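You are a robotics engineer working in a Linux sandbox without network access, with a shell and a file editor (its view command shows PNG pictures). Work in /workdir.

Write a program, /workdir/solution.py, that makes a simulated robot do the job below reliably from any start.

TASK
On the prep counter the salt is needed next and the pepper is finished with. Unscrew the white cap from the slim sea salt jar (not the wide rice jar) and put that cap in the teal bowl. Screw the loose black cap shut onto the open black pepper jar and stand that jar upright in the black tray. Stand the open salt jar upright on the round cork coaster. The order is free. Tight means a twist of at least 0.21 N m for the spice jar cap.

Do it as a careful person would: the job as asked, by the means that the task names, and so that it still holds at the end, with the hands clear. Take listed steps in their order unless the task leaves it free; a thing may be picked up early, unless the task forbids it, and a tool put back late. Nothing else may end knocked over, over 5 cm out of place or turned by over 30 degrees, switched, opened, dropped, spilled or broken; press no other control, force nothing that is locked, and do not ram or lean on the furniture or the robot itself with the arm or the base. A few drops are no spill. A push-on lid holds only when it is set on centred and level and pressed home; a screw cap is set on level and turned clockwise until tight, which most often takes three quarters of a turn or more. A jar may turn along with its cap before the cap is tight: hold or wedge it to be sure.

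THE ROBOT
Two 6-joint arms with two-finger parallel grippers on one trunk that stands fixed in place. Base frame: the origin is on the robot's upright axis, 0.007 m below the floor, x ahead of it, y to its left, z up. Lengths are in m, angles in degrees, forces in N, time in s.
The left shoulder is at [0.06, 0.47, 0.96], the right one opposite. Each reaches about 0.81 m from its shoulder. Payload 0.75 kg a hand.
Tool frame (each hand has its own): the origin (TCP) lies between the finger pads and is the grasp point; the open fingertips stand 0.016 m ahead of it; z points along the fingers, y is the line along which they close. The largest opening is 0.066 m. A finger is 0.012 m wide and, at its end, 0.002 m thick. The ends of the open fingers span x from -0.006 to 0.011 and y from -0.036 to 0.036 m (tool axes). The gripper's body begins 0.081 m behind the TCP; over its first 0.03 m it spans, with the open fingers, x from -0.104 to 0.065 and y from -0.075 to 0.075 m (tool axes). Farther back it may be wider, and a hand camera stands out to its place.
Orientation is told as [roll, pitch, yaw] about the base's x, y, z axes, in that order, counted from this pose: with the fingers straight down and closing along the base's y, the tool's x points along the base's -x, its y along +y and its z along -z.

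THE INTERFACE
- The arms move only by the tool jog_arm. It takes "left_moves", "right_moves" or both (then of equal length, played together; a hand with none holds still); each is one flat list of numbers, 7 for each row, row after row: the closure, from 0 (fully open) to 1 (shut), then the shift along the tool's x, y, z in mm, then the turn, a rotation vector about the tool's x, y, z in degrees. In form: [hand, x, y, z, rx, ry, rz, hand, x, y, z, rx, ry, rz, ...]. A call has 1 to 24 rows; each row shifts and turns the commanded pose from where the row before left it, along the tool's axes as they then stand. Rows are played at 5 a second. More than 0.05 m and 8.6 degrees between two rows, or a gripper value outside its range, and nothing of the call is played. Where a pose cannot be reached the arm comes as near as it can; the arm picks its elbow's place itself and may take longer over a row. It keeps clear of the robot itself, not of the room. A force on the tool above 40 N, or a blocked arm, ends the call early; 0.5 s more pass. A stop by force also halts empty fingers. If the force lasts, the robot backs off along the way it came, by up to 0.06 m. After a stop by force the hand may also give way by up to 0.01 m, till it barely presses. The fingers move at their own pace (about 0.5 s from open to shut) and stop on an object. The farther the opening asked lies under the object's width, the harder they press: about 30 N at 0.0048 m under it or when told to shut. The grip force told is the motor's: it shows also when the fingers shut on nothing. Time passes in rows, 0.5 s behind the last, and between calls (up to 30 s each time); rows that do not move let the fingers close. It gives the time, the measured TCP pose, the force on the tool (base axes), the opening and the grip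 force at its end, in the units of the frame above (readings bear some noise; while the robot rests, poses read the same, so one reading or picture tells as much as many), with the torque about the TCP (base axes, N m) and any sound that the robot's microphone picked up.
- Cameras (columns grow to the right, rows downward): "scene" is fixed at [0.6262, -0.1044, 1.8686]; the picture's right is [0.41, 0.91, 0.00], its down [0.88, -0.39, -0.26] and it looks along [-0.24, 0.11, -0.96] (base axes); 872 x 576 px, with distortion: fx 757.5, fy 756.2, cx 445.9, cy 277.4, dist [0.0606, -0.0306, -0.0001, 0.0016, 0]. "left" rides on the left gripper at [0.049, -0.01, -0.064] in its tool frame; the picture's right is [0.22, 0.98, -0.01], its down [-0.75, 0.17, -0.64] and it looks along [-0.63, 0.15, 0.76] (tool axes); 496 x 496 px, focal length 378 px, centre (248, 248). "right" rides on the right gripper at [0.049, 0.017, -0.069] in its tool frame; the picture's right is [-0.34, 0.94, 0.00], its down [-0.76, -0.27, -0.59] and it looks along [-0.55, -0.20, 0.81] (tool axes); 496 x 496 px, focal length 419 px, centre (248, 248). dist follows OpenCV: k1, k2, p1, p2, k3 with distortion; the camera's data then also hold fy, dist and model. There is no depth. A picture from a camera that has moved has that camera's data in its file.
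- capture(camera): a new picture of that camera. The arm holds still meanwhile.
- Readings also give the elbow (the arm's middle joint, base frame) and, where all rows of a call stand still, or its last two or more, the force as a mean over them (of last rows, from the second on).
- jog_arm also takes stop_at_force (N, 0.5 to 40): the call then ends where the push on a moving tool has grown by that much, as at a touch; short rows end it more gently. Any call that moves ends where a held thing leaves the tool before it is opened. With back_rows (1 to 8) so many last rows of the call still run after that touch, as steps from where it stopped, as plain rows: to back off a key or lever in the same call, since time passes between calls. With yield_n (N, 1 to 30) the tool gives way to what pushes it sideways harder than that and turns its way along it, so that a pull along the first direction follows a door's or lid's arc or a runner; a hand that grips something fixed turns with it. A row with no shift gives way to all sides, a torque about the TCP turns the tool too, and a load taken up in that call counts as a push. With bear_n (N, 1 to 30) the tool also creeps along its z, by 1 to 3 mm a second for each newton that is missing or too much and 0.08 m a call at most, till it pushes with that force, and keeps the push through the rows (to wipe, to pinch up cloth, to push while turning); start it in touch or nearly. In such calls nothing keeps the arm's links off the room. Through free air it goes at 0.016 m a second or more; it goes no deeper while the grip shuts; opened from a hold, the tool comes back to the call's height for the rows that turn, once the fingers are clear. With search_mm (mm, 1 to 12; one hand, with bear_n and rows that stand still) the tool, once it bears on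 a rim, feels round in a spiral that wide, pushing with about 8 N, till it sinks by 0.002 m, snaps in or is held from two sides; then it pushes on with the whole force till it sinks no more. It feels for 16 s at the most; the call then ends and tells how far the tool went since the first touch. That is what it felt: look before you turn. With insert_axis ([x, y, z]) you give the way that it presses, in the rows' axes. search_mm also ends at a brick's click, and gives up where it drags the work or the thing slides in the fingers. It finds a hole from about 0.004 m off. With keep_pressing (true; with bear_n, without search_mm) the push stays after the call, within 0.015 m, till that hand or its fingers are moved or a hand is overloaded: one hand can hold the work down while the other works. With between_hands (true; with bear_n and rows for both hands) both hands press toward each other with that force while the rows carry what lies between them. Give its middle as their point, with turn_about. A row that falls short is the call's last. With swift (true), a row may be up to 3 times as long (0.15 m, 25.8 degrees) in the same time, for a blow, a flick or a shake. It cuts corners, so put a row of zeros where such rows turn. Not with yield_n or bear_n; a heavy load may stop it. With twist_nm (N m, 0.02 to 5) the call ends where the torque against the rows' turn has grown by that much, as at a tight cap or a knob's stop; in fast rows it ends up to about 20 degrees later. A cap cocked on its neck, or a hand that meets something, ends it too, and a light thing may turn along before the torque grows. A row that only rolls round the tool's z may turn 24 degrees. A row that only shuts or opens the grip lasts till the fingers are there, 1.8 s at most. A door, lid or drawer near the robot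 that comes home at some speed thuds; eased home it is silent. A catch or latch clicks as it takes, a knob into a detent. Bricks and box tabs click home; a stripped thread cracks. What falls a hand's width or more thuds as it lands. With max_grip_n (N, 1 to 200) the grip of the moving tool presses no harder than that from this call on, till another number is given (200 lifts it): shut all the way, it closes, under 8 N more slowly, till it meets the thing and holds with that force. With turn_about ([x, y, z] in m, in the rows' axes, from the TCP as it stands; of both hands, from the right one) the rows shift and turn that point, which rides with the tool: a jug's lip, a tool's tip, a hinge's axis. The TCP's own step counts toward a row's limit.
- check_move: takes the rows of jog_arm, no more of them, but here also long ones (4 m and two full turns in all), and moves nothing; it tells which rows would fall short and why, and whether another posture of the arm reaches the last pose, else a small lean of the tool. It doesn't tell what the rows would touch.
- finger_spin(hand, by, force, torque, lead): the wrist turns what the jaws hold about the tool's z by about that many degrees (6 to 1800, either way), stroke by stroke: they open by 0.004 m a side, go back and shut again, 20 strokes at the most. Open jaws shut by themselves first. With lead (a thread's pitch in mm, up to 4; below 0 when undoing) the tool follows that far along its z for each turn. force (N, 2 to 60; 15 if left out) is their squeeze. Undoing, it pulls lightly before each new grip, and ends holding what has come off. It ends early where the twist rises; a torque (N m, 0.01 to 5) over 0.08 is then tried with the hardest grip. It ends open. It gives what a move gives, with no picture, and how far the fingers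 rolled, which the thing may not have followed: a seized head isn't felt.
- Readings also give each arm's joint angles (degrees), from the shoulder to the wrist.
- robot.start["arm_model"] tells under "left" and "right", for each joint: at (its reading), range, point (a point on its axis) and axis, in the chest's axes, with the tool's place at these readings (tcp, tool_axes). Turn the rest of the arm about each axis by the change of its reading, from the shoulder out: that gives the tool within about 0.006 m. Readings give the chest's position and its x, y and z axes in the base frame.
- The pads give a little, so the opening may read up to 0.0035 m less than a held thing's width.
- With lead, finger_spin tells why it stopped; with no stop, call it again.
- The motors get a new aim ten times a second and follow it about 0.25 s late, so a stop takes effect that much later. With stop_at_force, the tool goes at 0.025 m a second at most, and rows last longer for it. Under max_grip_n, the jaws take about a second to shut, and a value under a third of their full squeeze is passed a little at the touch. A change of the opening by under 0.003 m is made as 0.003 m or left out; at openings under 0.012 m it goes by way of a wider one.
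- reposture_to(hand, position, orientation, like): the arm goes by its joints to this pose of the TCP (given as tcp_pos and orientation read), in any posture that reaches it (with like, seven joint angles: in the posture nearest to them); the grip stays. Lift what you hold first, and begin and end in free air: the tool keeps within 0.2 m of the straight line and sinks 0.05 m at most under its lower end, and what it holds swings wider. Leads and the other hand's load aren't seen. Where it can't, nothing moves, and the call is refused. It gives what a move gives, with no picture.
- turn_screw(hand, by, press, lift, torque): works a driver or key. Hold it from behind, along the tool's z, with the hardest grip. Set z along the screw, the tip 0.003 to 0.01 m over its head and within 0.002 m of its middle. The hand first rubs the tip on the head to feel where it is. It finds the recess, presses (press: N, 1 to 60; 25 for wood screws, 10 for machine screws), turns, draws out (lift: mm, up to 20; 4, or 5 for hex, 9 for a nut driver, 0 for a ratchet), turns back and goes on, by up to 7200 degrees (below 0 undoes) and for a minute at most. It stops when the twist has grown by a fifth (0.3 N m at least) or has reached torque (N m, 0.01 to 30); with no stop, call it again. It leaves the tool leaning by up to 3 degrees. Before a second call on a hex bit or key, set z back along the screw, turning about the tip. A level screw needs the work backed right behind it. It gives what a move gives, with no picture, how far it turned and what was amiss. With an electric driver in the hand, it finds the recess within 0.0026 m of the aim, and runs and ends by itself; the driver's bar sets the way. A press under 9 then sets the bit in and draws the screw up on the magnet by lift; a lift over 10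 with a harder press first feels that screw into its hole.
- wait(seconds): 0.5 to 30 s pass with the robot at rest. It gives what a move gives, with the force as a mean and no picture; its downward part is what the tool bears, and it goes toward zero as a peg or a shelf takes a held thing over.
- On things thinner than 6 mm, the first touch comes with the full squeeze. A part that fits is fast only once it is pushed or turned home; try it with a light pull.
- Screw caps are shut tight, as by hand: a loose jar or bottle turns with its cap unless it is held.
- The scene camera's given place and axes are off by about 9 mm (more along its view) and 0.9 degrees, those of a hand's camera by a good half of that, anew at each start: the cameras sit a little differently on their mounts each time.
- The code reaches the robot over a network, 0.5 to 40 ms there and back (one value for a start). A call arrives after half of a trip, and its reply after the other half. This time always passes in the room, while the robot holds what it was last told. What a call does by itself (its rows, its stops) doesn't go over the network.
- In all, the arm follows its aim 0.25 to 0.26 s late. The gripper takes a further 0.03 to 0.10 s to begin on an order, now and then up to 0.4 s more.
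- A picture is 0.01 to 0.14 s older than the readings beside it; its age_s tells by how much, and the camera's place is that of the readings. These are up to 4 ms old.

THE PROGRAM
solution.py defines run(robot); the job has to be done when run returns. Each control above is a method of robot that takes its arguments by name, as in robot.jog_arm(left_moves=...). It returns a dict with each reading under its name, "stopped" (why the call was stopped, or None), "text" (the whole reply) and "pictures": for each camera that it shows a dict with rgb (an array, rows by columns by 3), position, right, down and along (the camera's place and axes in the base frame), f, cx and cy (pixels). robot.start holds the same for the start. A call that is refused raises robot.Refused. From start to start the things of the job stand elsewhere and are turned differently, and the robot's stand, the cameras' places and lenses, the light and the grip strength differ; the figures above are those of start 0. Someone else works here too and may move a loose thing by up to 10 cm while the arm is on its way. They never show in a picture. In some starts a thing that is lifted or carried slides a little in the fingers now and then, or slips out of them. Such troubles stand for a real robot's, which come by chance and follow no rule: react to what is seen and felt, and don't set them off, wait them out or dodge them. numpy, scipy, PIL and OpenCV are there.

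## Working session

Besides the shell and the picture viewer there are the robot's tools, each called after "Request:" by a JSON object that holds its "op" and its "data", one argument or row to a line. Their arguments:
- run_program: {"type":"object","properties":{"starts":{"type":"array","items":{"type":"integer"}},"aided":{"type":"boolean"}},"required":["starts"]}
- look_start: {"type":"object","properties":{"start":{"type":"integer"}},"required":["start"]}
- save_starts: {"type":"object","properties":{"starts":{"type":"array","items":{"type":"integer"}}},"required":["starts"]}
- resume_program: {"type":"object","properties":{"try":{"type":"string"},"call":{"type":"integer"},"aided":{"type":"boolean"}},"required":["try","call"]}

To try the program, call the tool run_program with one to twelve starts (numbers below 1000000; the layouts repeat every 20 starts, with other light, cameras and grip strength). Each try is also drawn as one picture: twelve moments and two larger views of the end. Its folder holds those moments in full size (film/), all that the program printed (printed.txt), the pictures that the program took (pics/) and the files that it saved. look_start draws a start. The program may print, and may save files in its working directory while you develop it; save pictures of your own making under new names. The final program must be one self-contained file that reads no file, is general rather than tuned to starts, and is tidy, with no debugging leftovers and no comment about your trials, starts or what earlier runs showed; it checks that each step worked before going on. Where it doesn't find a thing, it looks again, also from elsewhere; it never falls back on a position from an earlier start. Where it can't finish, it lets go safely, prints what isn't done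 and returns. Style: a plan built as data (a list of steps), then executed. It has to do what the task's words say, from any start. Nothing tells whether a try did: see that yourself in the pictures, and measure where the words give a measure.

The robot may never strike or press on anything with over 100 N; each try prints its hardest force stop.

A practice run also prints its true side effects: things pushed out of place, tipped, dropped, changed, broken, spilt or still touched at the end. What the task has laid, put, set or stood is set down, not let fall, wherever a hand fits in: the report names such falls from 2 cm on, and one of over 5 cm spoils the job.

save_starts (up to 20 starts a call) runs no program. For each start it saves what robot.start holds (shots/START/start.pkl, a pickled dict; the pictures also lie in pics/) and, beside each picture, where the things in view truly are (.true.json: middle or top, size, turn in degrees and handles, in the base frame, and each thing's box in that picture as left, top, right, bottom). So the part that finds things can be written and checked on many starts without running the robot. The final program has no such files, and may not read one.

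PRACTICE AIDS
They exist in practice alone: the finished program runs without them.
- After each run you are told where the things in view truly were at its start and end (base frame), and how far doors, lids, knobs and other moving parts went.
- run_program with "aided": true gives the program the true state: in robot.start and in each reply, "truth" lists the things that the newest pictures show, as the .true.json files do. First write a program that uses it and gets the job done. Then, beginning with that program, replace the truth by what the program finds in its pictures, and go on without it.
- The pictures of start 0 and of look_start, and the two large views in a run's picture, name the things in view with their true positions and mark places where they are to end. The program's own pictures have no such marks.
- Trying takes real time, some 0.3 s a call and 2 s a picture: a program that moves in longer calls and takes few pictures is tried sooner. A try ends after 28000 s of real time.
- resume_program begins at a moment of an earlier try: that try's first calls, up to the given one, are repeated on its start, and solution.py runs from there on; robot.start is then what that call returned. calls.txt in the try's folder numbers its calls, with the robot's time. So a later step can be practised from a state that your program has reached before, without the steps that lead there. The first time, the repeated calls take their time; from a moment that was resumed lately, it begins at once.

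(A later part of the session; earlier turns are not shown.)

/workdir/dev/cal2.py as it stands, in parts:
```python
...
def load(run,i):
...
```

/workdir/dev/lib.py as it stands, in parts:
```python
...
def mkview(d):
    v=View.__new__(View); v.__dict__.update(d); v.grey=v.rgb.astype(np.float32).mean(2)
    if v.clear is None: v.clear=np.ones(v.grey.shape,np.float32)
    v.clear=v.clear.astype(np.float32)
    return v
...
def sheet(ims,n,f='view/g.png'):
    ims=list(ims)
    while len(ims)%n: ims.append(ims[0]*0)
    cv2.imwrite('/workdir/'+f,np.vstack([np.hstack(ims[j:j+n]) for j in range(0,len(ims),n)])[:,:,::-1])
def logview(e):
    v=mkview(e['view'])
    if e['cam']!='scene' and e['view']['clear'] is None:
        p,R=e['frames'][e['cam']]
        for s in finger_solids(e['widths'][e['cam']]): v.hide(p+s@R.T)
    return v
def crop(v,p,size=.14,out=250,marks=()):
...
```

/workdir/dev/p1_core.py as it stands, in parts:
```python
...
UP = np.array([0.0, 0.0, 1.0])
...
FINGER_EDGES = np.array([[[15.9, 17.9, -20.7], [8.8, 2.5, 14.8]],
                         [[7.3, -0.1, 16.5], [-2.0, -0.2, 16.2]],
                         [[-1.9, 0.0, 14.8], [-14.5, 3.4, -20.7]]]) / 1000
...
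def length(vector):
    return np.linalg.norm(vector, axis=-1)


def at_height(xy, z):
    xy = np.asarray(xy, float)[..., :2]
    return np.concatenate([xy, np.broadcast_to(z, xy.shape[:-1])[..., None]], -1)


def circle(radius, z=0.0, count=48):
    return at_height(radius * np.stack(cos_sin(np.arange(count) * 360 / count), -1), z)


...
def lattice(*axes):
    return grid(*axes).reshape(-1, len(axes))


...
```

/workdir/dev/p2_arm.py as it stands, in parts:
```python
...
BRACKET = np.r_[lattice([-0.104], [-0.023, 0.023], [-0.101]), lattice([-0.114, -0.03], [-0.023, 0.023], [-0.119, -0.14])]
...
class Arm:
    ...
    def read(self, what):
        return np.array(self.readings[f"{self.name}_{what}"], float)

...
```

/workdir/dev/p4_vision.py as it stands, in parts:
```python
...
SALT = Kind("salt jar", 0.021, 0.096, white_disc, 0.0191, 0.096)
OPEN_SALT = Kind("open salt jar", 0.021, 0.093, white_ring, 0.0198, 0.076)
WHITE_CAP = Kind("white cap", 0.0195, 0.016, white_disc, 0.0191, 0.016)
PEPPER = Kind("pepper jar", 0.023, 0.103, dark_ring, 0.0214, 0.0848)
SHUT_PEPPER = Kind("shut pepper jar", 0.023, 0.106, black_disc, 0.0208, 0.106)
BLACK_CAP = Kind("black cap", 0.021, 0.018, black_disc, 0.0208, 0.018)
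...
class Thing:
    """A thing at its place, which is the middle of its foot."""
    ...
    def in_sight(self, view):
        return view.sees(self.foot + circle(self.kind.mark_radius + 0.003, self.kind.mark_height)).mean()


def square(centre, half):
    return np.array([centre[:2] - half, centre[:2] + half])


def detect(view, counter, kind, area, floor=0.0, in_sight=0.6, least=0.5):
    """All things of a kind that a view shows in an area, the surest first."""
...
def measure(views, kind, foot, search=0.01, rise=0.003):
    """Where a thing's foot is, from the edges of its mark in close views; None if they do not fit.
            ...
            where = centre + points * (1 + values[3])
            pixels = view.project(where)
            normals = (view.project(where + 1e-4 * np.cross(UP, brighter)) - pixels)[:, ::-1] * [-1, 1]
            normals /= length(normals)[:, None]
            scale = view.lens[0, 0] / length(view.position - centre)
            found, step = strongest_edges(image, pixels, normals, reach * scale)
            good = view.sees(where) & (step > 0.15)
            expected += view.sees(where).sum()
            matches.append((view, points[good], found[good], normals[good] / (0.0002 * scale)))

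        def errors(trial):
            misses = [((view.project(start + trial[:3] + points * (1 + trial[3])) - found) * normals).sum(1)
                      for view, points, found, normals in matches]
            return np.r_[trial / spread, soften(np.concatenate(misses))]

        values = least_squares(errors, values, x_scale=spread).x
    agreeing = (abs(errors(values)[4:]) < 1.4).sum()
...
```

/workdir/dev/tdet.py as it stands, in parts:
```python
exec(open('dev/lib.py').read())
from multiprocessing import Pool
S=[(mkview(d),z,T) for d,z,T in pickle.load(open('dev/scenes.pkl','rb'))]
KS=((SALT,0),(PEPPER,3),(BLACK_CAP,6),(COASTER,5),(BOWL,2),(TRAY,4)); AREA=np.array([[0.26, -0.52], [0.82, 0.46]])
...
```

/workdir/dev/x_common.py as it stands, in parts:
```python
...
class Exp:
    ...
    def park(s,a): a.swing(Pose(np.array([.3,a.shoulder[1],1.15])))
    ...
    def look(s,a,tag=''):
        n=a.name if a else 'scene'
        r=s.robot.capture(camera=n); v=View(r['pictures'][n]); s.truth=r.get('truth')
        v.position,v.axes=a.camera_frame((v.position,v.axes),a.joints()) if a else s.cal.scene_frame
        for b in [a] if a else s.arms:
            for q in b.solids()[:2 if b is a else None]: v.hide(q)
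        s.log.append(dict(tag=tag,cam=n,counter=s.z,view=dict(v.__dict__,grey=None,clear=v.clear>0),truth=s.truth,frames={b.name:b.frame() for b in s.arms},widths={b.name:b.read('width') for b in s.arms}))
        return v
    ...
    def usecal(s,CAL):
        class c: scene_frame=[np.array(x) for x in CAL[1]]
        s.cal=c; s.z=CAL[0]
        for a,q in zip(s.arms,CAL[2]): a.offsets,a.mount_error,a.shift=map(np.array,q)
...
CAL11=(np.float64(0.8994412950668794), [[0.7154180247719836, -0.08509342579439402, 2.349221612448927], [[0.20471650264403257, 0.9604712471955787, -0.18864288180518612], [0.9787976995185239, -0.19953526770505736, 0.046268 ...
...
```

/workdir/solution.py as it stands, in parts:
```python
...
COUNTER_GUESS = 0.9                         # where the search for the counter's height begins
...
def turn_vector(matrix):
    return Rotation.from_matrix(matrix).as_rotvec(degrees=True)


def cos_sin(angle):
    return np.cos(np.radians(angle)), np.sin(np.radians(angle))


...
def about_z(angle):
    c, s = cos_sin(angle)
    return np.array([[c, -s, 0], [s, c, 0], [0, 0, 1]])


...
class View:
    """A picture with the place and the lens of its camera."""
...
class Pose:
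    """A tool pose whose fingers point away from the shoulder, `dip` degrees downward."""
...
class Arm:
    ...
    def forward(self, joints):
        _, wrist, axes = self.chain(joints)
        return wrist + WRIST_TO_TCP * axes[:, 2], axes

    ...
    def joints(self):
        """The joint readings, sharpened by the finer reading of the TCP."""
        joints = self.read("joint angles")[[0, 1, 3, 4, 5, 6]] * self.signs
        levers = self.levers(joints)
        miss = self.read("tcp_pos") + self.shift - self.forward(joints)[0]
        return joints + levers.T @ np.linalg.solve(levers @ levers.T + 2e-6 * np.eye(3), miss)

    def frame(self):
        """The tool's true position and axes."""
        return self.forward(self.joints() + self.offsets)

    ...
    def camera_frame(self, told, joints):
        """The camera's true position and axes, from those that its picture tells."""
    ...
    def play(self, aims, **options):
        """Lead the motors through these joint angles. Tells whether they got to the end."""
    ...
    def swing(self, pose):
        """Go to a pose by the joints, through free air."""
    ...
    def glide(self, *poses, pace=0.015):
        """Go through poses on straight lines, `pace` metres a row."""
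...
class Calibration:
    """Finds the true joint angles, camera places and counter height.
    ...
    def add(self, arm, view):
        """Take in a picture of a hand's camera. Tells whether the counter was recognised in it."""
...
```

View /workdir/view/g.png

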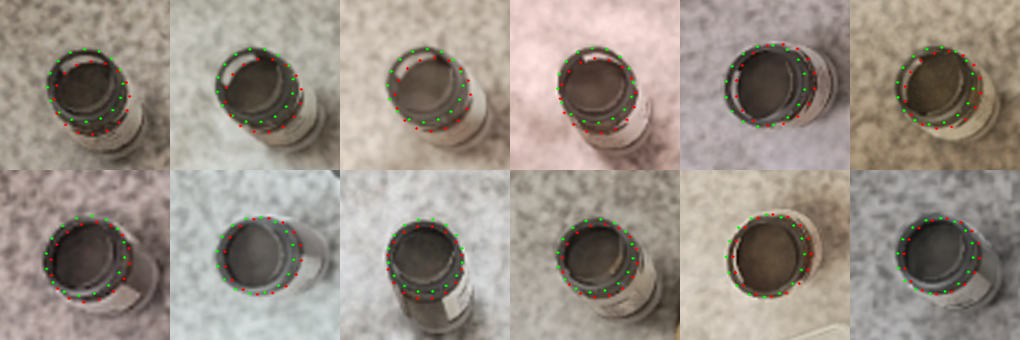

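```bash
cd /workdir && cat > dev/t.py <<'E'
exec(open('dev/lib.py').read())
trace=lambda *a:None
S=[(mkview(d),z,T) for d,z,T in pickle.load(open('dev/scenes.pkl','rb'))]
for k,j in((PEPPER,3),(SALT,0),(BLACK_CAP,6)):
  R=[]
  for i,(v,z,T) in enumerate(S):
    t=Thing(k,at_height(T[j]['centre'],z))
    if t.in_sight(v)<.7: continue
    P=detect(v,z,replace(k,mark_height=.072) if k is PEPPER else k,square(t.foot,.015),least=.1)
    if not P: print('miss',i); continue
    m=measure([v],k,P[0].foot,.008,0)
    R.append((length((P[0].foot-t.foot)[:2])*1000,-1 if m is None else length((m-t.foot)[:2])*1000))
  print(k.name); print(np.array(R).T.round(1))
for r in('017','018','020'):
    L=pickle.load(open(f'runs/{r}_start11/log.pkl','rb')); print(r,[(i,e['cam'][0],e['tag']) for i,e in enumerate(L)])
E
python3 dev/t.py 2>&1 | grep -v Deprec
```

```text
pepper jar
[[ 1.7  2.5  0.8  3.2  1.8  2.8  1.5  1.4  2.   0.4  0.7  0.5  2.4  0.3  2.3  2.   1.5  2.2  8.1  1.8  0.9  2.7  2.1  0.2  3.2  1.   1.1  3.6  1.8  0.4  1.1  1.7  1.4  2.7  0.7  1.5]
 [-1.  -1.  -1.  -1.  -1.  -1.  -1.  -1.  -1.  -1.  -1.  -1.  -1.  -1.  -1.  -1.  -1.  -1.  -1.  -1.  -1.  -1.  -1.  -1.  -1.  -1.  -1.  -1.  -1.  -1.  -1.  -1.  -1.  -1.  -1.  -1. ]]
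salt jar
[[0.7 0.6 0.9 1.1 1.7 1.3 1.2 0.8 1.3 0.6 0.4 1.3 0.6 1.3 1.  0.4 0.8 1.7 1.3 0.8 0.9 1.3 1.  0.7 1.1 0.8 0.5 0.6 0.2 0.4 0.9 0.6 0.4 0.5 0.7 0.5 0.2 1.1 0.2 0.2]
 [1.2 0.4 0.2 1.8 0.1 1.3 1.3 0.8 1.2 0.5 0.  2.2 0.4 0.9 0.3 0.4 1.  1.9 1.4 0.8 0.9 0.8 1.2 0.6 1.4 1.5 0.9 0.3 0.5 0.5 0.7 0.5 0.4 0.3 0.6 1.1 0.9 1.2 0.2 0.2]]
black cap
[[0.2 0.1 0.7 1.9 1.5 0.6 1.8 1.2 1.  0.5 0.6 3.7 1.3 2.1 0.4 1.3 1.3 2.2 0.9 1.5 1.3 0.3 2.3 1.3 0.5 0.6 1.  1.  1.3 0.2 2.  1.  0.8]
 [0.5 0.5 1.3 1.  0.5 0.6 1.2 0.9 0.6 0.5 0.6 2.7 0.9 1.  0.5 0.5 0.7 0.9 1.7 0.9 0.8 0.3 1.8 0.6 0.9 0.6 0.6 0.8 0.7 0.7 1.8 1.1 0.6]]
017 [(0, 'r', 'hovercap'), (1, 'r', 'hovercap'), (2, 'r', 'atcap'), (3, 'r', 'gripcap'), (4, 's', 'hoverhold'), (5, 'l', 'hold'), (6, 'l', 'held'), (7, 'r', 'ring'), (8, 'r', 'ring'), (9, 'r', 'ring'), (10, 'r', 'ring'), (11, 'l', 'ring'), (12, 'r', 'hovercap'), (13, 'r', 'hovercap'), (14, 'r', 'atcap'), (15, 'r', 'gripcap'), (16, 'l', 'in'), (17, 'r', 'in'), (18, 'l', 'in'), (19, 'r', 'in'), (20, 'l', 'in'), (21, 'r', 'in'), (22, 'l', 'in'), (23, 'r', 'in'), (24, 'l', 'in'), (25, 'r', 'in'), (26, 'l', 'in'), (27, 'r', 'in')]
018 [(0, 'l', 'screwed'), (1, 'l', 'screwed'), (2, 'l', 'screwed'), (3, 'l', 'screwed'), (4, 'r', 'shut'), (5, 'l', 'shut'), (6, 's', ''), (7, 'l', 'hovershut'), (8, 'l', 'gripshut'), (9, 'l', 'overtray'), (10, 's', 'overtray'), (11, 'l', 'placed'), (12, 's', 'survey'), (13, 's', ''), (14, 's', 'hoverjar')]
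020 [(0, 's', ''), (1, 's', 'hoverjar'), (2, 'r', 'gripjar'), (3, 'r', 'carryjar'), (4, 's', 'carryjar'), (5, 's', 'survey'), (6, 's', 'hoverhold'), (7, 'r', 'hold'), (8, 'r', 'held'), (9, 'l', 'hoversalt'), (10, 'l', 'lifted'), (11, 'r', 'lifted'), (12, 'r', 'opensalt'), (13, 's', 'opensalt'), (14, 'l', 'overbowl'), (15, 's', 'overbowl'), (16, 'l', 'inbowl'), (17, 's', 'inbowl'), (18, 's', 'bowl'), (19, 's', 'opensalt'), (20, 'l', 'opensalt'), (21, 'l', 'opensalt'), (22, 'l', 'opensalt'), (23, 's', 'hoverjar'), (24, 'r', 'gripjar'), (25, 'r', 'carryjar'), (26, 's', 'carryjar'), (27, 's', 'end'), (28, 'r', 'end'), (29, 'l', 'end'), (30, 'l', 'end')]
```

```bash
cd /workdir && sed -i 's|normals\[good\] / (0.0002 \* scale)|normals[good] / max(0.0002 * scale, 0.4)|' dev/p4_vision.py && cat > dev/t2.py <<'E'
exec(open('dev/lib.py').read())
trace=lambda *a:None
L={r:pickle.load(open(f'runs/{r}_start11/log.pkl','rb')) for r in('017','018','020')}
SZ={SALT:(.042,.093),OPEN_SALT:(.042,.093),WHITE_CAP:(.039,.016),PEPPER:(.046,.103),SHUT_PEPPER:(.046,.103),BLACK_CAP:(.042,.018)}
AREA=np.array([[0.26, -0.52], [0.82, 0.46]])
def tru(r,i,k,near):
    for e in [L[r][i]]+L[r][i::-1]:
        l=[t for t in e['truth'] if 'size' in t and len(t['size'])==3 and abs(t['size'][0]-SZ[k][0])<.0011 and abs(t['size'][2]-SZ[k][1])<.0011 and length(np.array(t['centre'][:2])-near)<.08]
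        if l: return at_height(l[0]['centre'],l[0]['foot_top_z'][0])-[.004,0,0]
ims=[]
for r,i,k,near in(('017',4,PEPPER,(.38,-.16)),('018',6,SHUT_PEPPER,(.38,-.16)),('018',12,SHUT_PEPPER,(.38,.18)),('020',1,SALT,(.5,.1)),('020',6,SALT,(.37,.04)),('020',13,OPEN_SALT,(.37,.04)),('020',19,OPEN_SALT,(.37,.04)),('020',23,OPEN_SALT,(.37,.04)),('020',27,OPEN_SALT,(.53,-.11)),('020',18,WHITE_CAP,(.7,.13)),('020',27,WHITE_CAP,(.7,.13)),('020',28,OPEN_SALT,(.53,-.11)),('020',29,WHITE_CAP,(.7,.13)),('020',30,SHUT_PEPPER,(.38,.18)),('020',9,SALT,(.37,.04)),('017',0,BLACK_CAP,(.41,-.08)),('017',7,PEPPER,(.38,-.16)),('020',20,OPEN_SALT,(.37,.04))):
    e=L[r][i]; v=logview(e); z=e['counter']; p=tru(r,i,k,np.array(near)); fl=max(round(p[2]-z,3),0)
    P=detect(v,z,k,AREA,fl,in_sight=.3,least=.1)
    print(r,i,e['cam'],e['tag'],k.name,'fl',fl,'sight %.2f'%Thing(k,p).in_sight(v),[(round(length((q.foot-p)[:2])*1000),round(float(q.score),2)) for q in P[:4]])
    ims.append(crop(v,p+k.mark_height*UP,.14,170,[(p+circle(k.mark_radius,k.mark_height,12),(0,255,0))]))
sheet(ims,6)
E
python3 dev/t.py 2>&1 | head -3; python3 dev/t2.py
```

```text
pepper jar
[[ 1.7  2.5  0.8  3.2  1.8  2.8  1.5  1.4  2.   0.4  0.7  0.5  2.4  0.3  2.3  2.   1.5  2.2  8.1  1.8  0.9  2.7  2.1  0.2  3.2  1.   1.1  3.6  1.8  0.4  1.1  1.7  1.4  2.7  0.7  1.5]
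 [ 1.8  5.7  1.4  0.4  3.6  7.6  4.2  0.2  5.7  3.8  4.9  3.   3.8  0.8  3.8  4.8  4.7  1.4  4.4  4.9  4.   4.8  6.1  1.2  1.8  3.1  3.3  2.7  3.5  5.   1.4  3.7  4.4 -1.   4.5  6.6]]
017 4 scene hoverhold pepper jar fl 0 sight 0.60 [(85, 1.0), (4, 0.9), (199, 0.82), (302, 0.55)]
018 6 scene  shut pepper jar fl 0 sight 0.65 [(178, 1.0), (56, 1.0), (235, 0.68), (25, 0.67)]
018 12 scene survey shut pepper jar fl 0.003 sight 1.00 [(5, 0.9), (109, 0.66), (112, 0.59), (293, 0.59)]
020 1 scene hoverjar salt jar fl 0 sight 0.58 [(46, 0.86), (6, 0.74), (67, 0.68), (297, 0.68)]
020 6 scene hoverhold salt jar fl 0 sight 0.58 [(3, 1.0), (88, 0.75), (125, 0.63), (62, 0.52)]
020 13 scene opensalt open salt jar fl 0 sight 0.25 [(4, 0.66), (447, 0.35), (462, 0.32), (420, 0.31)]
020 19 scene opensalt open salt jar fl 0 sight 1.00 [(3, 0.93), (447, 0.33), (337, 0.33), (462, 0.32)]
020 23 scene hoverjar open salt jar fl 0 sight 0.48 [(3, 0.77), (336, 0.37), (447, 0.36), (598, 0.33)]
020 27 scene end open salt jar fl 0.005 sight 1.00 [(3, 0.86), (482, 0.33), (204, 0.32), (281, 0.31)]
020 18 scene bowl white cap fl 0.005 sight 1.00 [(5, 1.0), (338, 0.86), (356, 0.54), (49, 0.51)]
020 27 scene end white cap fl 0.005 sight 1.00 [(5, 1.0), (49, 0.51), (242, 0.47), (202, 0.42)]
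020 28 right end open salt jar fl 0.005 sight 1.00 [(6, 0.74), (105, 0.47), (194, 0.38), (264, 0.37)]
020 29 left end white cap fl 0.005 sight 1.00 [(1, 0.91), (122, 0.6), (43, 0.56), (236, 0.56)]
020 30 left end shut pepper jar fl 0.003 sight 0.88 [(44, 1.0), (136, 0.83), (438, 0.74), (119, 0.71)]
020 9 left hoversalt salt jar fl 0 sight 1.00 [(5, 0.95), (431, 0.78), (87, 0.54), (107, 0.51)]
017 0 right hovercap black cap fl 0 sight 1.00 [(242, 1.0), (327, 0.98), (206, 0.9), (287, 0.61)]
017 7 right ring pepper jar fl 0 sight 1.00 [(2, 0.88), (69, 0.88), (53, 0.76), (160, 0.55)]
020 20 left opensalt open salt jar fl 0 sight 1.00 [(3, 0.73), (349, 0.53), (350, 0.33), (35, 0.3)]
```

View /workdir/view/g.png

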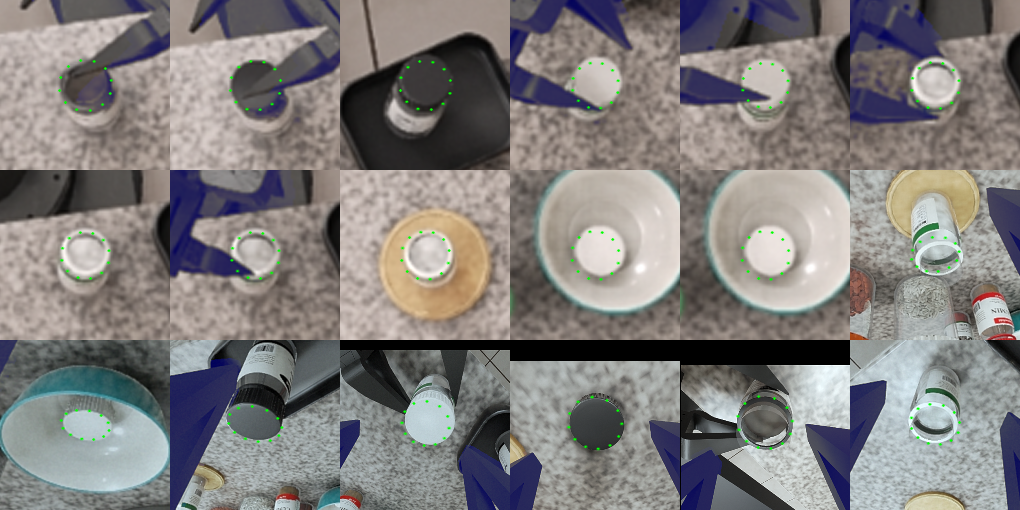

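```bash
cd /workdir && sed -i 's|normals\[good\] / max(0.0002 \* scale, 0.4)|normals[good] / (0.0002 * scale)|' dev/p4_vision.py && sed -i 's/in_sight=.3,least=.1)/in_sight=.85,least=.1); Q=detect(v,z,k,square(p,.012),fl,in_sight=.3,least=.1)[:1]; P=Q+P/; s/^sheet.*//' dev/t2.py && python3 dev/t2.py
```

```text
017 4 scene hoverhold pepper jar fl 0 sight 0.60 [(4, 0.87), (302, 0.55), (387, 0.52), (419, 0.52)]
018 6 scene  shut pepper jar fl 0 sight 0.65 [(236, 0.64), (282, 0.61), (319, 0.53), (527, 0.52)]
018 12 scene survey shut pepper jar fl 0.003 sight 1.00 [(5, 0.9), (5, 0.9), (109, 0.66), (112, 0.59)]
020 1 scene hoverjar salt jar fl 0 sight 0.58 [(6, 0.74), (289, 0.51), (213, 0.42), (475, 0.4)]
020 6 scene hoverhold salt jar fl 0 sight 0.58 [(3, 1.0), (424, 0.51), (364, 0.45), (364, 0.44)]
020 13 scene opensalt open salt jar fl 0 sight 0.25 [(5, 0.55), (447, 0.35), (462, 0.32), (420, 0.31)]
020 19 scene opensalt open salt jar fl 0 sight 1.00 [(3, 0.9), (3, 0.93), (447, 0.33), (337, 0.33)]
020 23 scene hoverjar open salt jar fl 0 sight 0.48 [(3, 0.71), (336, 0.37), (447, 0.36), (598, 0.33)]
020 27 scene end open salt jar fl 0.005 sight 1.00 [(3, 0.84), (3, 0.86), (482, 0.33), (204, 0.32)]
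020 18 scene bowl white cap fl 0.005 sight 1.00 [(5, 1.0), (5, 1.0), (49, 0.51), (242, 0.47)]
020 27 scene end white cap fl 0.005 sight 1.00 [(5, 1.0), (5, 1.0), (49, 0.51), (242, 0.47)]
020 28 right end open salt jar fl 0.005 sight 1.00 [(6, 0.67), (6, 0.74), (105, 0.47), (258, 0.29)]
020 29 left end white cap fl 0.005 sight 1.00 [(2, 0.91), (1, 0.91), (43, 0.56), (238, 0.47)]
020 30 left end shut pepper jar fl 0.003 sight 0.88 [(3, 0.63), (368, 0.54), (3, 0.52), (506, 0.48)]
020 9 left hoversalt salt jar fl 0 sight 1.00 [(5, 0.97), (5, 0.95), (245, 0.43), (243, 0.41)]
017 0 right hovercap black cap fl 0 sight 1.00 [(3, 0.45), (2, 0.44), (244, 0.19), (44, 0.12)]
017 7 right ring pepper jar fl 0 sight 1.00 [(2, 0.88), (2, 0.88), (160, 0.55), (171, 0.42)]
020 20 left opensalt open salt jar fl 0 sight 1.00 [(3, 0.8), (3, 0.73), (307, 0.3), (273, 0.22)]
```

```bash
cd /workdir && grep -v descend runs/017_start11/printed.txt | sed -n 8,28p | cut -c1-220; cat > dev/t.py <<'E'
exec(open('dev/lib.py').read())
L={r:pickle.load(open(f'runs/{r}_start11/log.pkl','rb')) for r in('017','018','020')}
ims=[]
for r,i,a in(('017',4,'left'),('018',6,'left'),('018',10,'left'),('020',15,'left'),('020',1,'right'),('020',6,'right')):
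    e=L[r][i]; v=logview(e); v.clear[:]=1; p,A=e['frames'][a]; w=e['widths'][a]
    one=FINGER_EDGES+[0,w/2,0]; E=np.r_[one,one*[1,-1,1]]; P=np.concatenate([E[:,0]*t+E[:,1]*(1-t) for t in np.linspace(0,1,5)])
    rail=lattice([-.018,.018],np.linspace(-.075,.075,9),[-.081,-.103])
    ims.append(crop(v,p-.05*A[:,2],.22,340,[(p+P@A.T,(0,255,0)),(p+rail@A.T,(255,0,0)),(p+BRACKET@A.T,(255,255,0))]))
sheet(ims,3)
E
python3 dev/t.py
```

```text
by readings [ 0.92  0.4  19.11]
measure black cap [0.58 1.09 0.77 2.36] 45 51
inhand [ 1.37  0.28 18.21]
     [([0.417, -0.079, 0.907], -120.0, 0)]
True [0. 0. 0.]
hold h 0.0570549703142183 [ 0.05 -0.01 -0.06] [ 0.    0.   -0.    0.02  0.09  0.01]
swung left 242.5 err [  0.83   1.44 -12.03] [1.4 0.6 0.1] F [-6.  11.   1.5] T [0.35 0.16 0.02] w 65.8 0.0 None
hold left 252.0 err [-0.24  0.04  0.  ] [ 0.2 -0.   0.1] F [ 1.5 -3.8  4.8] T [0.45 0.13 0.01] w 65.8 0.1 None
held left 253.3 err [-0.7  -0.46 -0.08] [-0.1 -0.  -0. ] F [ 1.1 -2.9  5.1] T [ 0.19  0.03 -0.03] w 43.7 33.1 None
[(array([ 1.5 , -1.59,  0.  ]), np.float64(0.860454586339074)), (array([2.27, 0.57, 0.  ]), np.float64(0.5454757377497117)), (array([0. , 1.5, 0. ]), np.float64(0.6857069112654319)), (array([ 0.39, -1.59,  0.  ]), np.flo
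measure pepper jar [-0.89 -0.54  0.76  3.57] 85 144
measure pepper jar [-1.07 -0.29  0.7   3.39] 77 144
measure pepper jar [-0.64 -0.26  0.59  3.11] 63 144
measure pepper jar [-0.76 -0.32  0.98  4.95] 92 144
measure pepper jar [-0.83 -0.36  1.12  1.27] 317 576
ring [  0.21  -0.63 -48.44]
     [([0.384, -0.166, 0.949], 159.0, 0)]
holder sees
measure pepper jar [-2.33  4.36 -1.39  5.51] 29 144
[(array([0.27, 1.69, 0.  ]), np.float64(0.6335381339765803))]
measure black cap [-0.8  -1.95  1.67  9.06] 60 72
```

View /workdir/view/g.png

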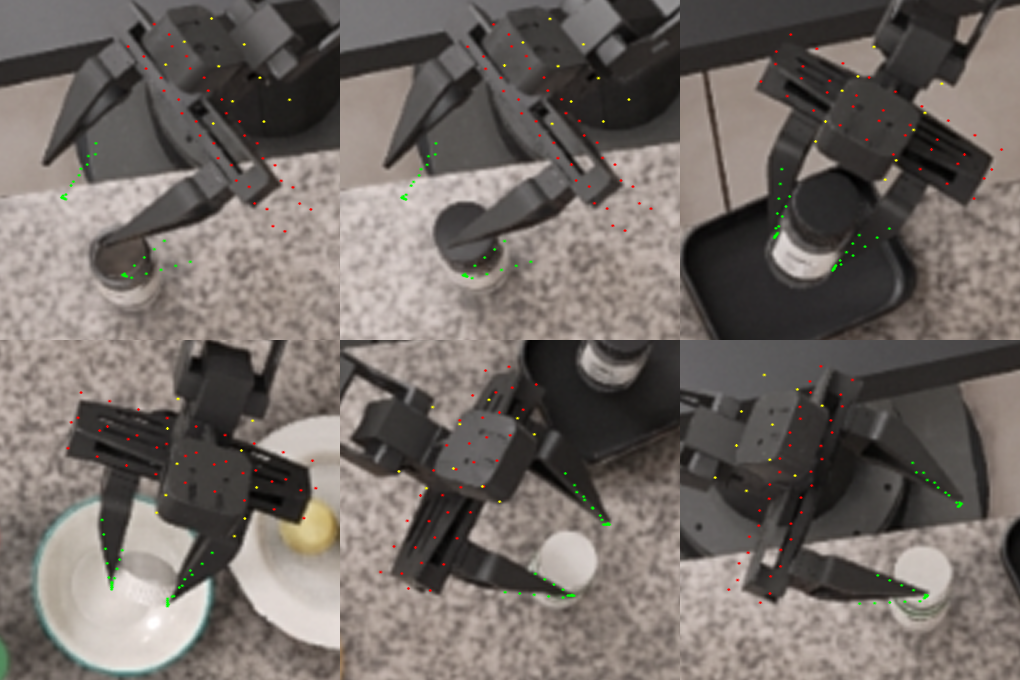

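```bash
cd /workdir && cat > dev/t.py <<'E'
exec(open('dev/lib.py').read())
L={r:pickle.load(open(f'runs/{r}_start11/log.pkl','rb')) for r in('017','018','020','010','013')}
print([(i,e['cam'][0],e['tag']) for i,e in enumerate(L['010'])])
ims=[]
for r,i,a in(('017',5,'left'),('017',6,'left'),('017',8,'left'),('017',9,'left')):
    e=L[r][i]; v=logview(e); v.clear[:]=1; p,A=e['frames'][a]; w=e['widths'][a]
    one=FINGER_EDGES+[0,w/2,0]; E=np.r_[one,one*[1,-1,1]]; P=np.concatenate([E[:,0]*t+E[:,1]*(1-t) for t in np.linspace(0,1,5)])
    ims.append(crop(v,p,.13,300,[(p+P@A.T,(0,255,0))]))
sheet(ims,4)
for r,i in(('017',4),('017',5),('018',5),('018',6)): print(L[r][i]['frames']['left'][0]*1000)
E
python3 dev/t.py; grep -n -A16 'swung left' runs/017_start11/printed.txt | cut -c1-150
```

```text
[(0, 's', 'survey'), (1, 'r', 'hoverjar'), (2, 's', 'hoverjar'), (3, 'r', 'gripjar'), (4, 'r', 'carryjar'), (5, 's', 'carryjar'), (6, 'r', 'released'), (7, 's', 'survey'), (8, 's', 'hoverhold'), (9, 'l', 'hold'), (10, 'l', 'held'), (11, 's', ''), (12, 'r', 'hoverring'), (13, 'r', 'hoverring'), (14, 'r', 'hoverring'), (15, 'l', 'hoverring'), (16, 'r', 'hovercap'), (17, 'r', 'hovercap'), (18, 's', '')]
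[ 379.05 -159.97 1074.47]
[ 377.98 -161.38  956.68]
[ 376.11 -162.49  956.33]
[ 380.89 -161.42 1063.75]
44:swung left 242.5 err [  0.83   1.44 -12.03] [1.4 0.6 0.1] F [-6.  11.   1.5] T [0.35 0.16 0.02] w 65.8 0.0 None
45-   descend left 25.0 4.7 [-1.4 -2.3 97.7] 0.1 [-0.9 -3.5  4.8]
46-   descend left 25.0 0.3 [-0.4 -0.5 73. ] 0.0 [ 0.8 -3.4  6.2]
47-   descend left 25.0 0.0 [-0.3 -0.4 48. ] 0.0 [ 1.9 -3.3  6.2]
48-   descend left 19.2 0.1 [-0.   0.  28.9] 0.1 [ 2.7 -2.7  5.7]
49-   descend left 11.5 0.2 [ 0.7  0.7 17.6] -0.1 [ 1.4 -1.7  4.7]
50-   descend left 7.0 -0.3 [ 1.6  0.7 10.2] 0.2 [ 1.5 -0.7  6. ]
51-   descend left 4.1 -0.0 [1.1 1.1 6.1] 0.2 [ 2.5 -2.9  5.4]
52-   descend left 2.4 -0.5 [-0.1  0.1  3.2] 0.2 [ 2.2 -1.9  5.6]
53-   descend left 1.6 0.1 [-0.2 -0.2  1.7] 0.1 [ 2.4 -1.6  4.6]
54-   descend left 1.6 0.1 [-0.2  0.   0.2] 0.1 [ 1.5 -3.8  4.8]
55-hold left 252.0 err [-0.24  0.04  0.  ] [ 0.2 -0.   0.1] F [ 1.5 -3.8  4.8] T [0.45 0.13 0.01] w 65.8 0.1 None
56-held left 253.3 err [-0.7  -0.46 -0.08] [-0.1 -0.  -0. ] F [ 1.1 -2.9  5.1] T [ 0.19  0.03 -0.03] w 43.7 33.1 None
57-   descend right 15.7 -1.0 [ 1.6  1.3 22.6] 0.5 [8.  6.9 8.2]
58-   descend right 9.0 -2.5 [ 0.6  0.2 11. ] 1.2 [10.3  9.3  7.8]
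59-   descend right 4.4 -0.7 [0.1 0.7 5.9] 1.3 [11.4  9.4  7.6]
60-   descend right 2.4 -1.0 [-0.1  0.5  2.5] 1.4 [10.7  9.7  6.6]
```

View /workdir/view/g.png

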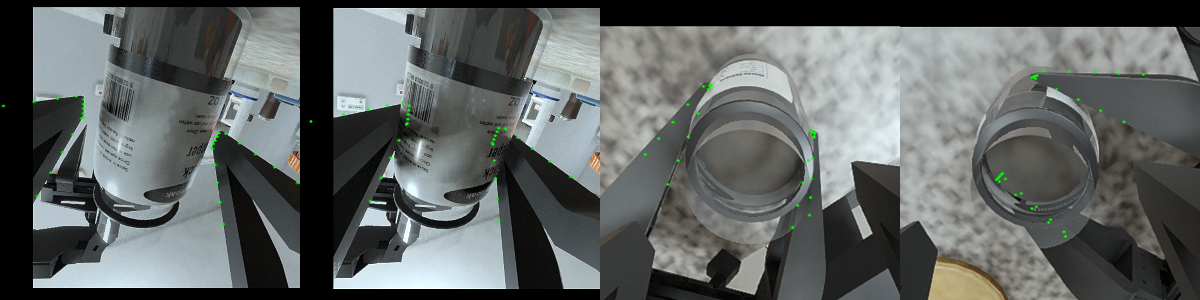

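```bash
cd /workdir && cat > dev/x14.py <<'E'
def run(robot):
    s=Exp(robot); R,L=s.arms
    try:
        s.usecal(CAL11); s.park(R); s.park(L)
        def show(t):
            print(t,L.read('joint angles'),L.read('tcp_pos')*1000,L.read('orientation'),(L.forward(L.read("joint angles")[[0, 1, 3, 4, 5, 6]] * L.signs)[0]-L.shift)*1000,L.read('elbow')*1000); s.look(None,t)
        L.swing(Pose(np.array([.379,-.16,1.087]),12)); show('swing'); L.play([L.aim]*3); show('wait')
        for z in(1.05,1.12,1.16,1.2,1.12,1.07):
            L.glide(Pose(np.array([.379,-.16,z]),12)); show(str(z))
    finally:
        pickle.dump(s.log,open('log.pkl','wb'))
E
cat dev/p[0-4]_*.py dev/x_common.py dev/x14.py > solution.py
cat > dev/hands.py <<'E'
exec(open('dev/lib.py').read())
L=pickle.load(open(sys.argv[1]+'/log.pkl','rb')); a=sys.argv[2]; ims=[]
for i in [int(k) for k in sys.argv[3:]] or range(len(L)):
    e=L[i]; v=logview(e); v.clear[:]=1; p,A=e['frames'][a]; w=e['widths'][a]
    one=FINGER_EDGES+[0,w/2,0]; E=np.r_[one,one*[1,-1,1]]; P=np.concatenate([E[:,0]*t+E[:,1]*(1-t) for t in np.linspace(0,1,5)])
    ims.append(crop(v,p-.1*A[:,2],.36,270,[(p+P@A.T,(0,255,0)),(p+BRACKET@A.T,(255,255,0))]))
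sheet(ims,4)
E
```

```text
(no output)
```

Request:
{"op": "run_program", "data": {
  "starts": [11],
  "aided": true
}}

```text
start 11: the program ran to its end; ended at 17 s after 18 calls; force stops 0; side effects: none; picture: runs/022_start11/film.png
truly, at the start (base frame, m): spice jar middle [0.522, 0.098, 0.944], turned 87.0 degrees; spice jar cap middle [0.522, 0.098, 0.986], turned 87.0 degrees; bowl middle [0.702, 0.124, 0.924], turned -111.0 degrees; spice jar middle [0.443, -0.223, 0.949], turned 151.0 degrees; takeout tray middle [0.382, 0.187, 0.913], turned 102.0 degrees; coaster middle [0.536, -0.111, 0.901], turned 29.0 degrees; spice jar cap middle [0.418, -0.079, 0.907], turned -120.0 degrees; orange half middle [0.604, 0.626, 0.927], turned -37.0 degrees; spice jar cap middle [0.652, 0.021, 0.995], turned -94.0 degrees; rice jar lid middle [0.675, -0.071, 1.003], turned -94.0 degrees; orange half middle [0.657, 0.687, 0.927], turned -37.0 degrees
truly, at the end (base frame, m): spice jar middle [0.522, 0.098, 0.944], turned 87.0 degrees; spice jar cap middle [0.522, 0.098, 0.986], turned 87.0 degrees; bowl middle [0.702, 0.124, 0.924], turned -111.0 degrees; spice jar middle [0.443, -0.223, 0.949], turned 151.0 degrees; takeout tray middle [0.382, 0.187, 0.913], turned 102.0 degrees; coaster middle [0.536, -0.111, 0.901], turned 29.0 degrees; spice jar cap middle [0.418, -0.079, 0.907], turned -120.0 degrees; lentil jar lid middle [0.686, -0.177, 1.003], turned -96.0 degrees; banana piece middle [0.62, -0.302, 0.911], turned -75.0 degrees; rice jar lid middle [0.675, -0.071, 1.003], turned -94.0 degrees; spice jar cap middle [0.652, 0.021, 0.995], turned -94.0 degrees; banana piece middle [0.632, -0.348, 0.911], turned -55.0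 degrees; mango piece middle [0.664, -0.29, 0.912], turned -35.0 degrees; berry tray middle [0.648, -0.319, 0.91], turned -75.0 degrees; kitchen timer minute button middle [0.586, -0.544, 0.919], slid to -0.0 (shut 0.0, open 0.003); spice jar middle [0.652, 0.021, 0.949], turned -94.0 degrees
truly, parts that move: kitchen timer minute button slides from 0 (shut) to 3 (open) mm: -0 at the start, -0 to -0 on the way, -0 at the end; kitchen timer second button slides from 0 (shut) to 3 (open) mm: -0 at the start, -0 to -0 on the way, -0 at the end; kitchen timer start button slides from 0 (shut) to 3 (open) mm: -0 at the start, -0 to -0 on the way, -0 at the end
swing [64.8 33.7  0.  67.4  2.4 -1.2 -8.1] [ 361.4 -169.8 1083.9] [ 29.  -78.6 -94.2] [ 361.06 -169.7  1084.56] [ 152.  274. 1176.]
wait [64.9 33.7  0.  67.4  2.3 -1.2 -7.8] [ 360.9 -170.1 1083.9] [ 28.9 -78.7 -94.2] [ 359.94 -170.22 1084.56] [ 152.  274. 1176.]
1.05 [65.1 35.2  0.  71.  -1.7 -8.1 -4. ] [ 357.3 -171.9 1059.3] [  34.6  -80.3 -100.3] [ 356.91 -171.94 1059.07] [ 152.9  269.  1171. ]
1.12 [64.8 33.1  0.  61.9 -1.5  3.8 -4.2] [ 362.1 -172.5 1122.9] [ 32.8 -79.6 -98. ] [ 362.42 -172.17 1122.21] [ 151.   276.9 1179.1]
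1.16 [64.8 32.1  0.  54.5 -3.  11.1 -2.8] [ 362.4 -169.3 1173. ] [  36.7  -80.4 -101.3] [ 362.78 -169.03 1173.68] [ 148.9  280.  1181.9]
1.2 [64.9 33.8  0.  43.5 -2.8 20.4 -2.9] [ 363.  -168.9 1214.6] [  35.8  -80.4 -100.1] [ 362.78 -168.68 1215.54] [ 152.   274.  1175.9]
1.12 [64.7 33.9  0.  59.3 -4.4  5.6 -1.3] [ 366.  -174.8 1128.4] [ 32.4 -79.6 -97.2] [ 366.16 -174.51 1128.65] [ 152.   274.  1175.9]
1.07 [65.2 34.   0.  69.  -2.1 -4.6 -3.3] [ 355.6 -172.3 1079.3] [ 32.4 -80.1 -98.2] [ 355.85 -172.   1078.84] [ 151.1  273.2 1175.9]
```

```bash
cd /workdir && python3 dev/hands.py runs/022_start11 left
```

```text
(no output)
```

View /workdir/view/g.png

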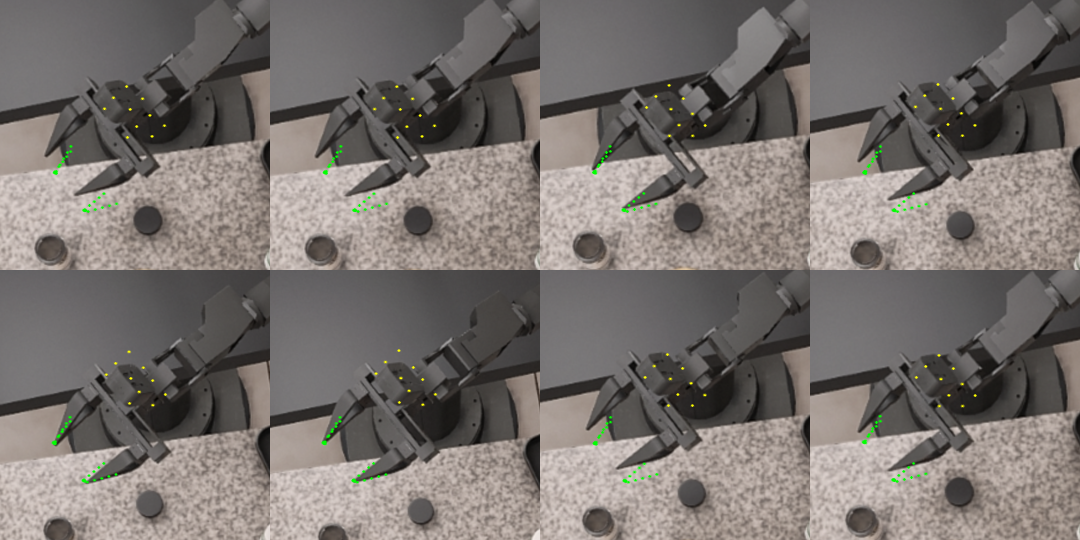

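```bash
cd /workdir && cat > dev/t.py <<'E'
exec(open('dev/lib.py').read())
L=pickle.load(open('runs/022_start11/log.pkl','rb')); ims=[]
for i in(2,7):
    v=logview(L[i]); v.clear[:]=1
    ims.append(crop(v,np.array([.22,.15,1.1]),.85,480))
a,b=[np.clip(m.mean(2)*1.5,0,255) for m in ims]
ims.append(np.dstack([a,b,b]).astype(np.uint8)); sheet(ims,3)
E
python3 dev/t.py; cat runs/022_start11/calls.txt | cut -c1-200 | head -8
```

```text
1 1.9 s reposture_to
2 3.5 s reposture_to
3 6.3 s reposture_to
4 6.3 s capture
5 7.5 s jog_arm
6 7.5 s capture
7 8.9 s jog_arm
8 8.9 s capture
```

View /workdir/view/g.png

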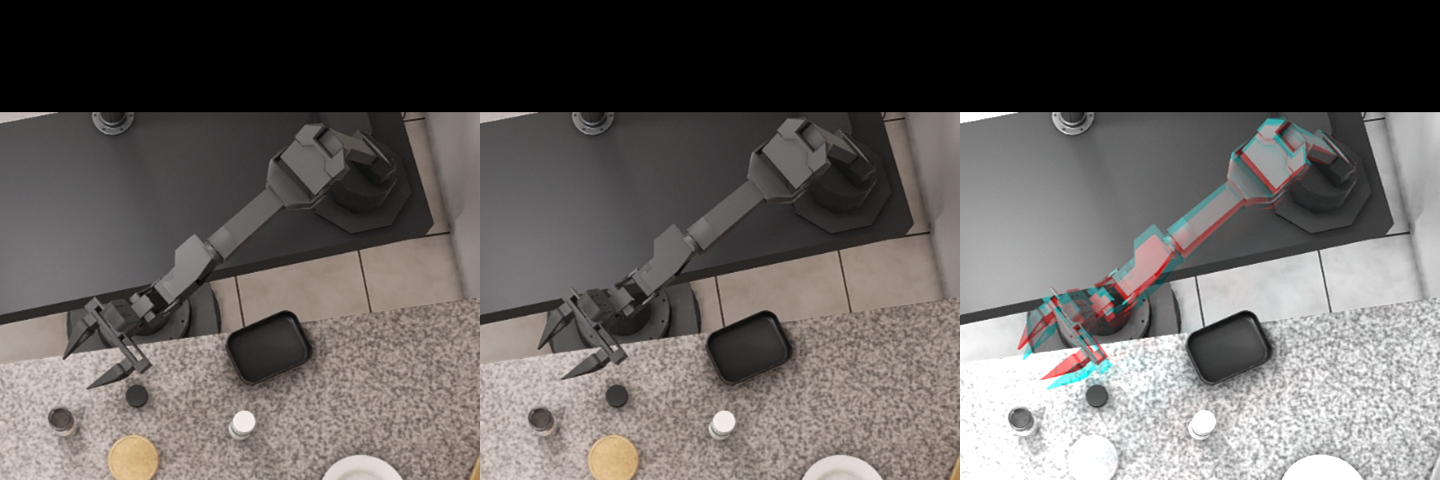

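```bash
cd /workdir && cat > dev/x14.py <<'E'
def run(robot):
    s=Exp(robot); R,L=s.arms; log=[]
    try:
        s.usecal(CAL11); s.park(R); s.park(L); s.look(None)
        def shot(a,t):
            a.play([a.aim]); log.append((a.name,t,{k:v for k,v in s.rd.items() if k not in('pictures','truth')},robot.capture(camera=a.name)['pictures'][a.name]))
        for a in(L,R):
            P=np.array([.40,.12*a.side,1.08]); a.swing(Pose(P+[0,0,.04],0,a.side*150))
            for dip in list(range(0,22,2))+[24,30,40,14,10,6]: a.glide(Pose(P,dip,a.side*150)); shot(a,'wrist')
            s.park(a)
        u=at_height(cos_sin(-45),0); P=at_height(L.shoulder,1.08); L.swing(Pose(P+.56*u,45,-150))
        for d in(.56,.6,.63,.65,.665,.675,.682): L.glide(Pose(P+d*u,45,-150),pace=.005); shot(L,'elbow')
    finally:
        pickle.dump((robot.start,s.log,log),open('log.pkl','wb'))
E
cat dev/p[0-4]_*.py dev/x_common.py dev/x14.py > solution.py
cat > dev/sing.py <<'E'
exec(open('dev/lib.py').read()); exec(open('dev/x_common.py').read())
start,sl,log=pickle.load(open(sys.argv[1]+'/log.pkl','rb'))
class rb: pass
rb.start=start; s=Exp(rb); s.usecal(CAL11); COUNTER_GUESS=s.z
c=Calibration(mkview(sl[0]['view']),s.arms); out=[]
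for n,t,rd,pic in log:
    a=s.L if n=='left' else s.R; s.rd.update(rd); v=View(pic); told=v.position,v.axes; q=a.joints()
    if not c.add(a,v): print(n,'no',q); continue
    mp,mA=a.camera_frame(told,q); keep=a.offsets
    def f(o):
        a.offsets=o; p,A=a.camera_frame(told,q); return np.r_[(p-v.position)*1000,turn_vector(A@v.axes.T)*5,(o-keep)*.05]
    o=least_squares(f,keep).x; a.offsets=o; p,A=a.frame(); a.offsets=keep; p0,A0=a.frame(); B=about_z(q[0])
    print(n[0],t,'q',q[1:5].round(1),'d',o.round(1),'tcp err(out,side,up)',((p-p0)@B*1000).round(1),'rot',(turn_vector(A@A0.T)@B).round(1))
print(s.L.offsets,s.R.offsets)
E
```

```text
(no output)
```

Request:
{"op": "run_program", "data": {
  "starts": [11],
  "aided": true
}}

```text
start 11: the program ran to its end; ended at 97 s after 131 calls; force stops 0; side effects: none; picture: runs/023_start11/film.png
truly, at the start (base frame, m): spice jar middle [0.522, 0.098, 0.944], turned 87.0 degrees; spice jar cap middle [0.522, 0.098, 0.986], turned 87.0 degrees; bowl middle [0.702, 0.124, 0.924], turned -111.0 degrees; spice jar middle [0.443, -0.223, 0.949], turned 151.0 degrees; takeout tray middle [0.382, 0.187, 0.913], turned 102.0 degrees; coaster middle [0.536, -0.111, 0.901], turned 29.0 degrees; spice jar cap middle [0.418, -0.079, 0.907], turned -120.0 degrees; orange half middle [0.604, 0.626, 0.927], turned -37.0 degrees; spice jar cap middle [0.652, 0.021, 0.995], turned -94.0 degrees; rice jar lid middle [0.675, -0.071, 1.003], turned -94.0 degrees; orange half middle [0.657, 0.687, 0.927], turned -37.0 degrees
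truly, at the end (base frame, m): spice jar middle [0.522, 0.098, 0.944], turned 87.0 degrees; spice jar cap middle [0.522, 0.098, 0.986], turned 87.0 degrees; bowl middle [0.702, 0.124, 0.924], turned -111.0 degrees; spice jar middle [0.443, -0.223, 0.949], turned 151.0 degrees; takeout tray middle [0.382, 0.187, 0.913], turned 102.0 degrees; coaster middle [0.536, -0.111, 0.901], turned 29.0 degrees; spice jar cap middle [0.652, 0.021, 0.995], turned -94.0 degrees; rice jar lid middle [0.675, -0.071, 1.003], turned -94.0 degrees; spice jar middle [0.652, 0.021, 0.949], turned -94.0 degrees; rice jar middle [0.675, -0.071, 0.953], turned -94.0 degrees; spice jar cap middle [0.731, 0.01, 0.995], turned -84.0 degrees; spice jar cap middle [0.418, -0.079, 0.907], turned -120.0 degrees; lentil jar lid middle [0.686, -0.177, 1.003], turned -96.0 degrees; spice jar middle [0.731, 0.01, 0.949], turned -84.0 degrees; lentil jar middle [0.686, -0.177, 0.953], turned -96.0 degrees; banana piece middle [0.62, -0.302, 0.911], turned -75.0 degrees
truly, parts that move: kitchen timer minute button slides from 0 (shut) to 3 (open) mm: -0 at the start, -0 to -0 on the way, -0 at the end; kitchen timer second button slides from 0 (shut) to 3 (open) mm: -0 at the start, -0 to -0 on the way, -0 at the end; kitchen timer start button slides from 0 (shut) to 3 (open) mm: -0 at the start, -0 to -0 on the way, -0 at the end
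```

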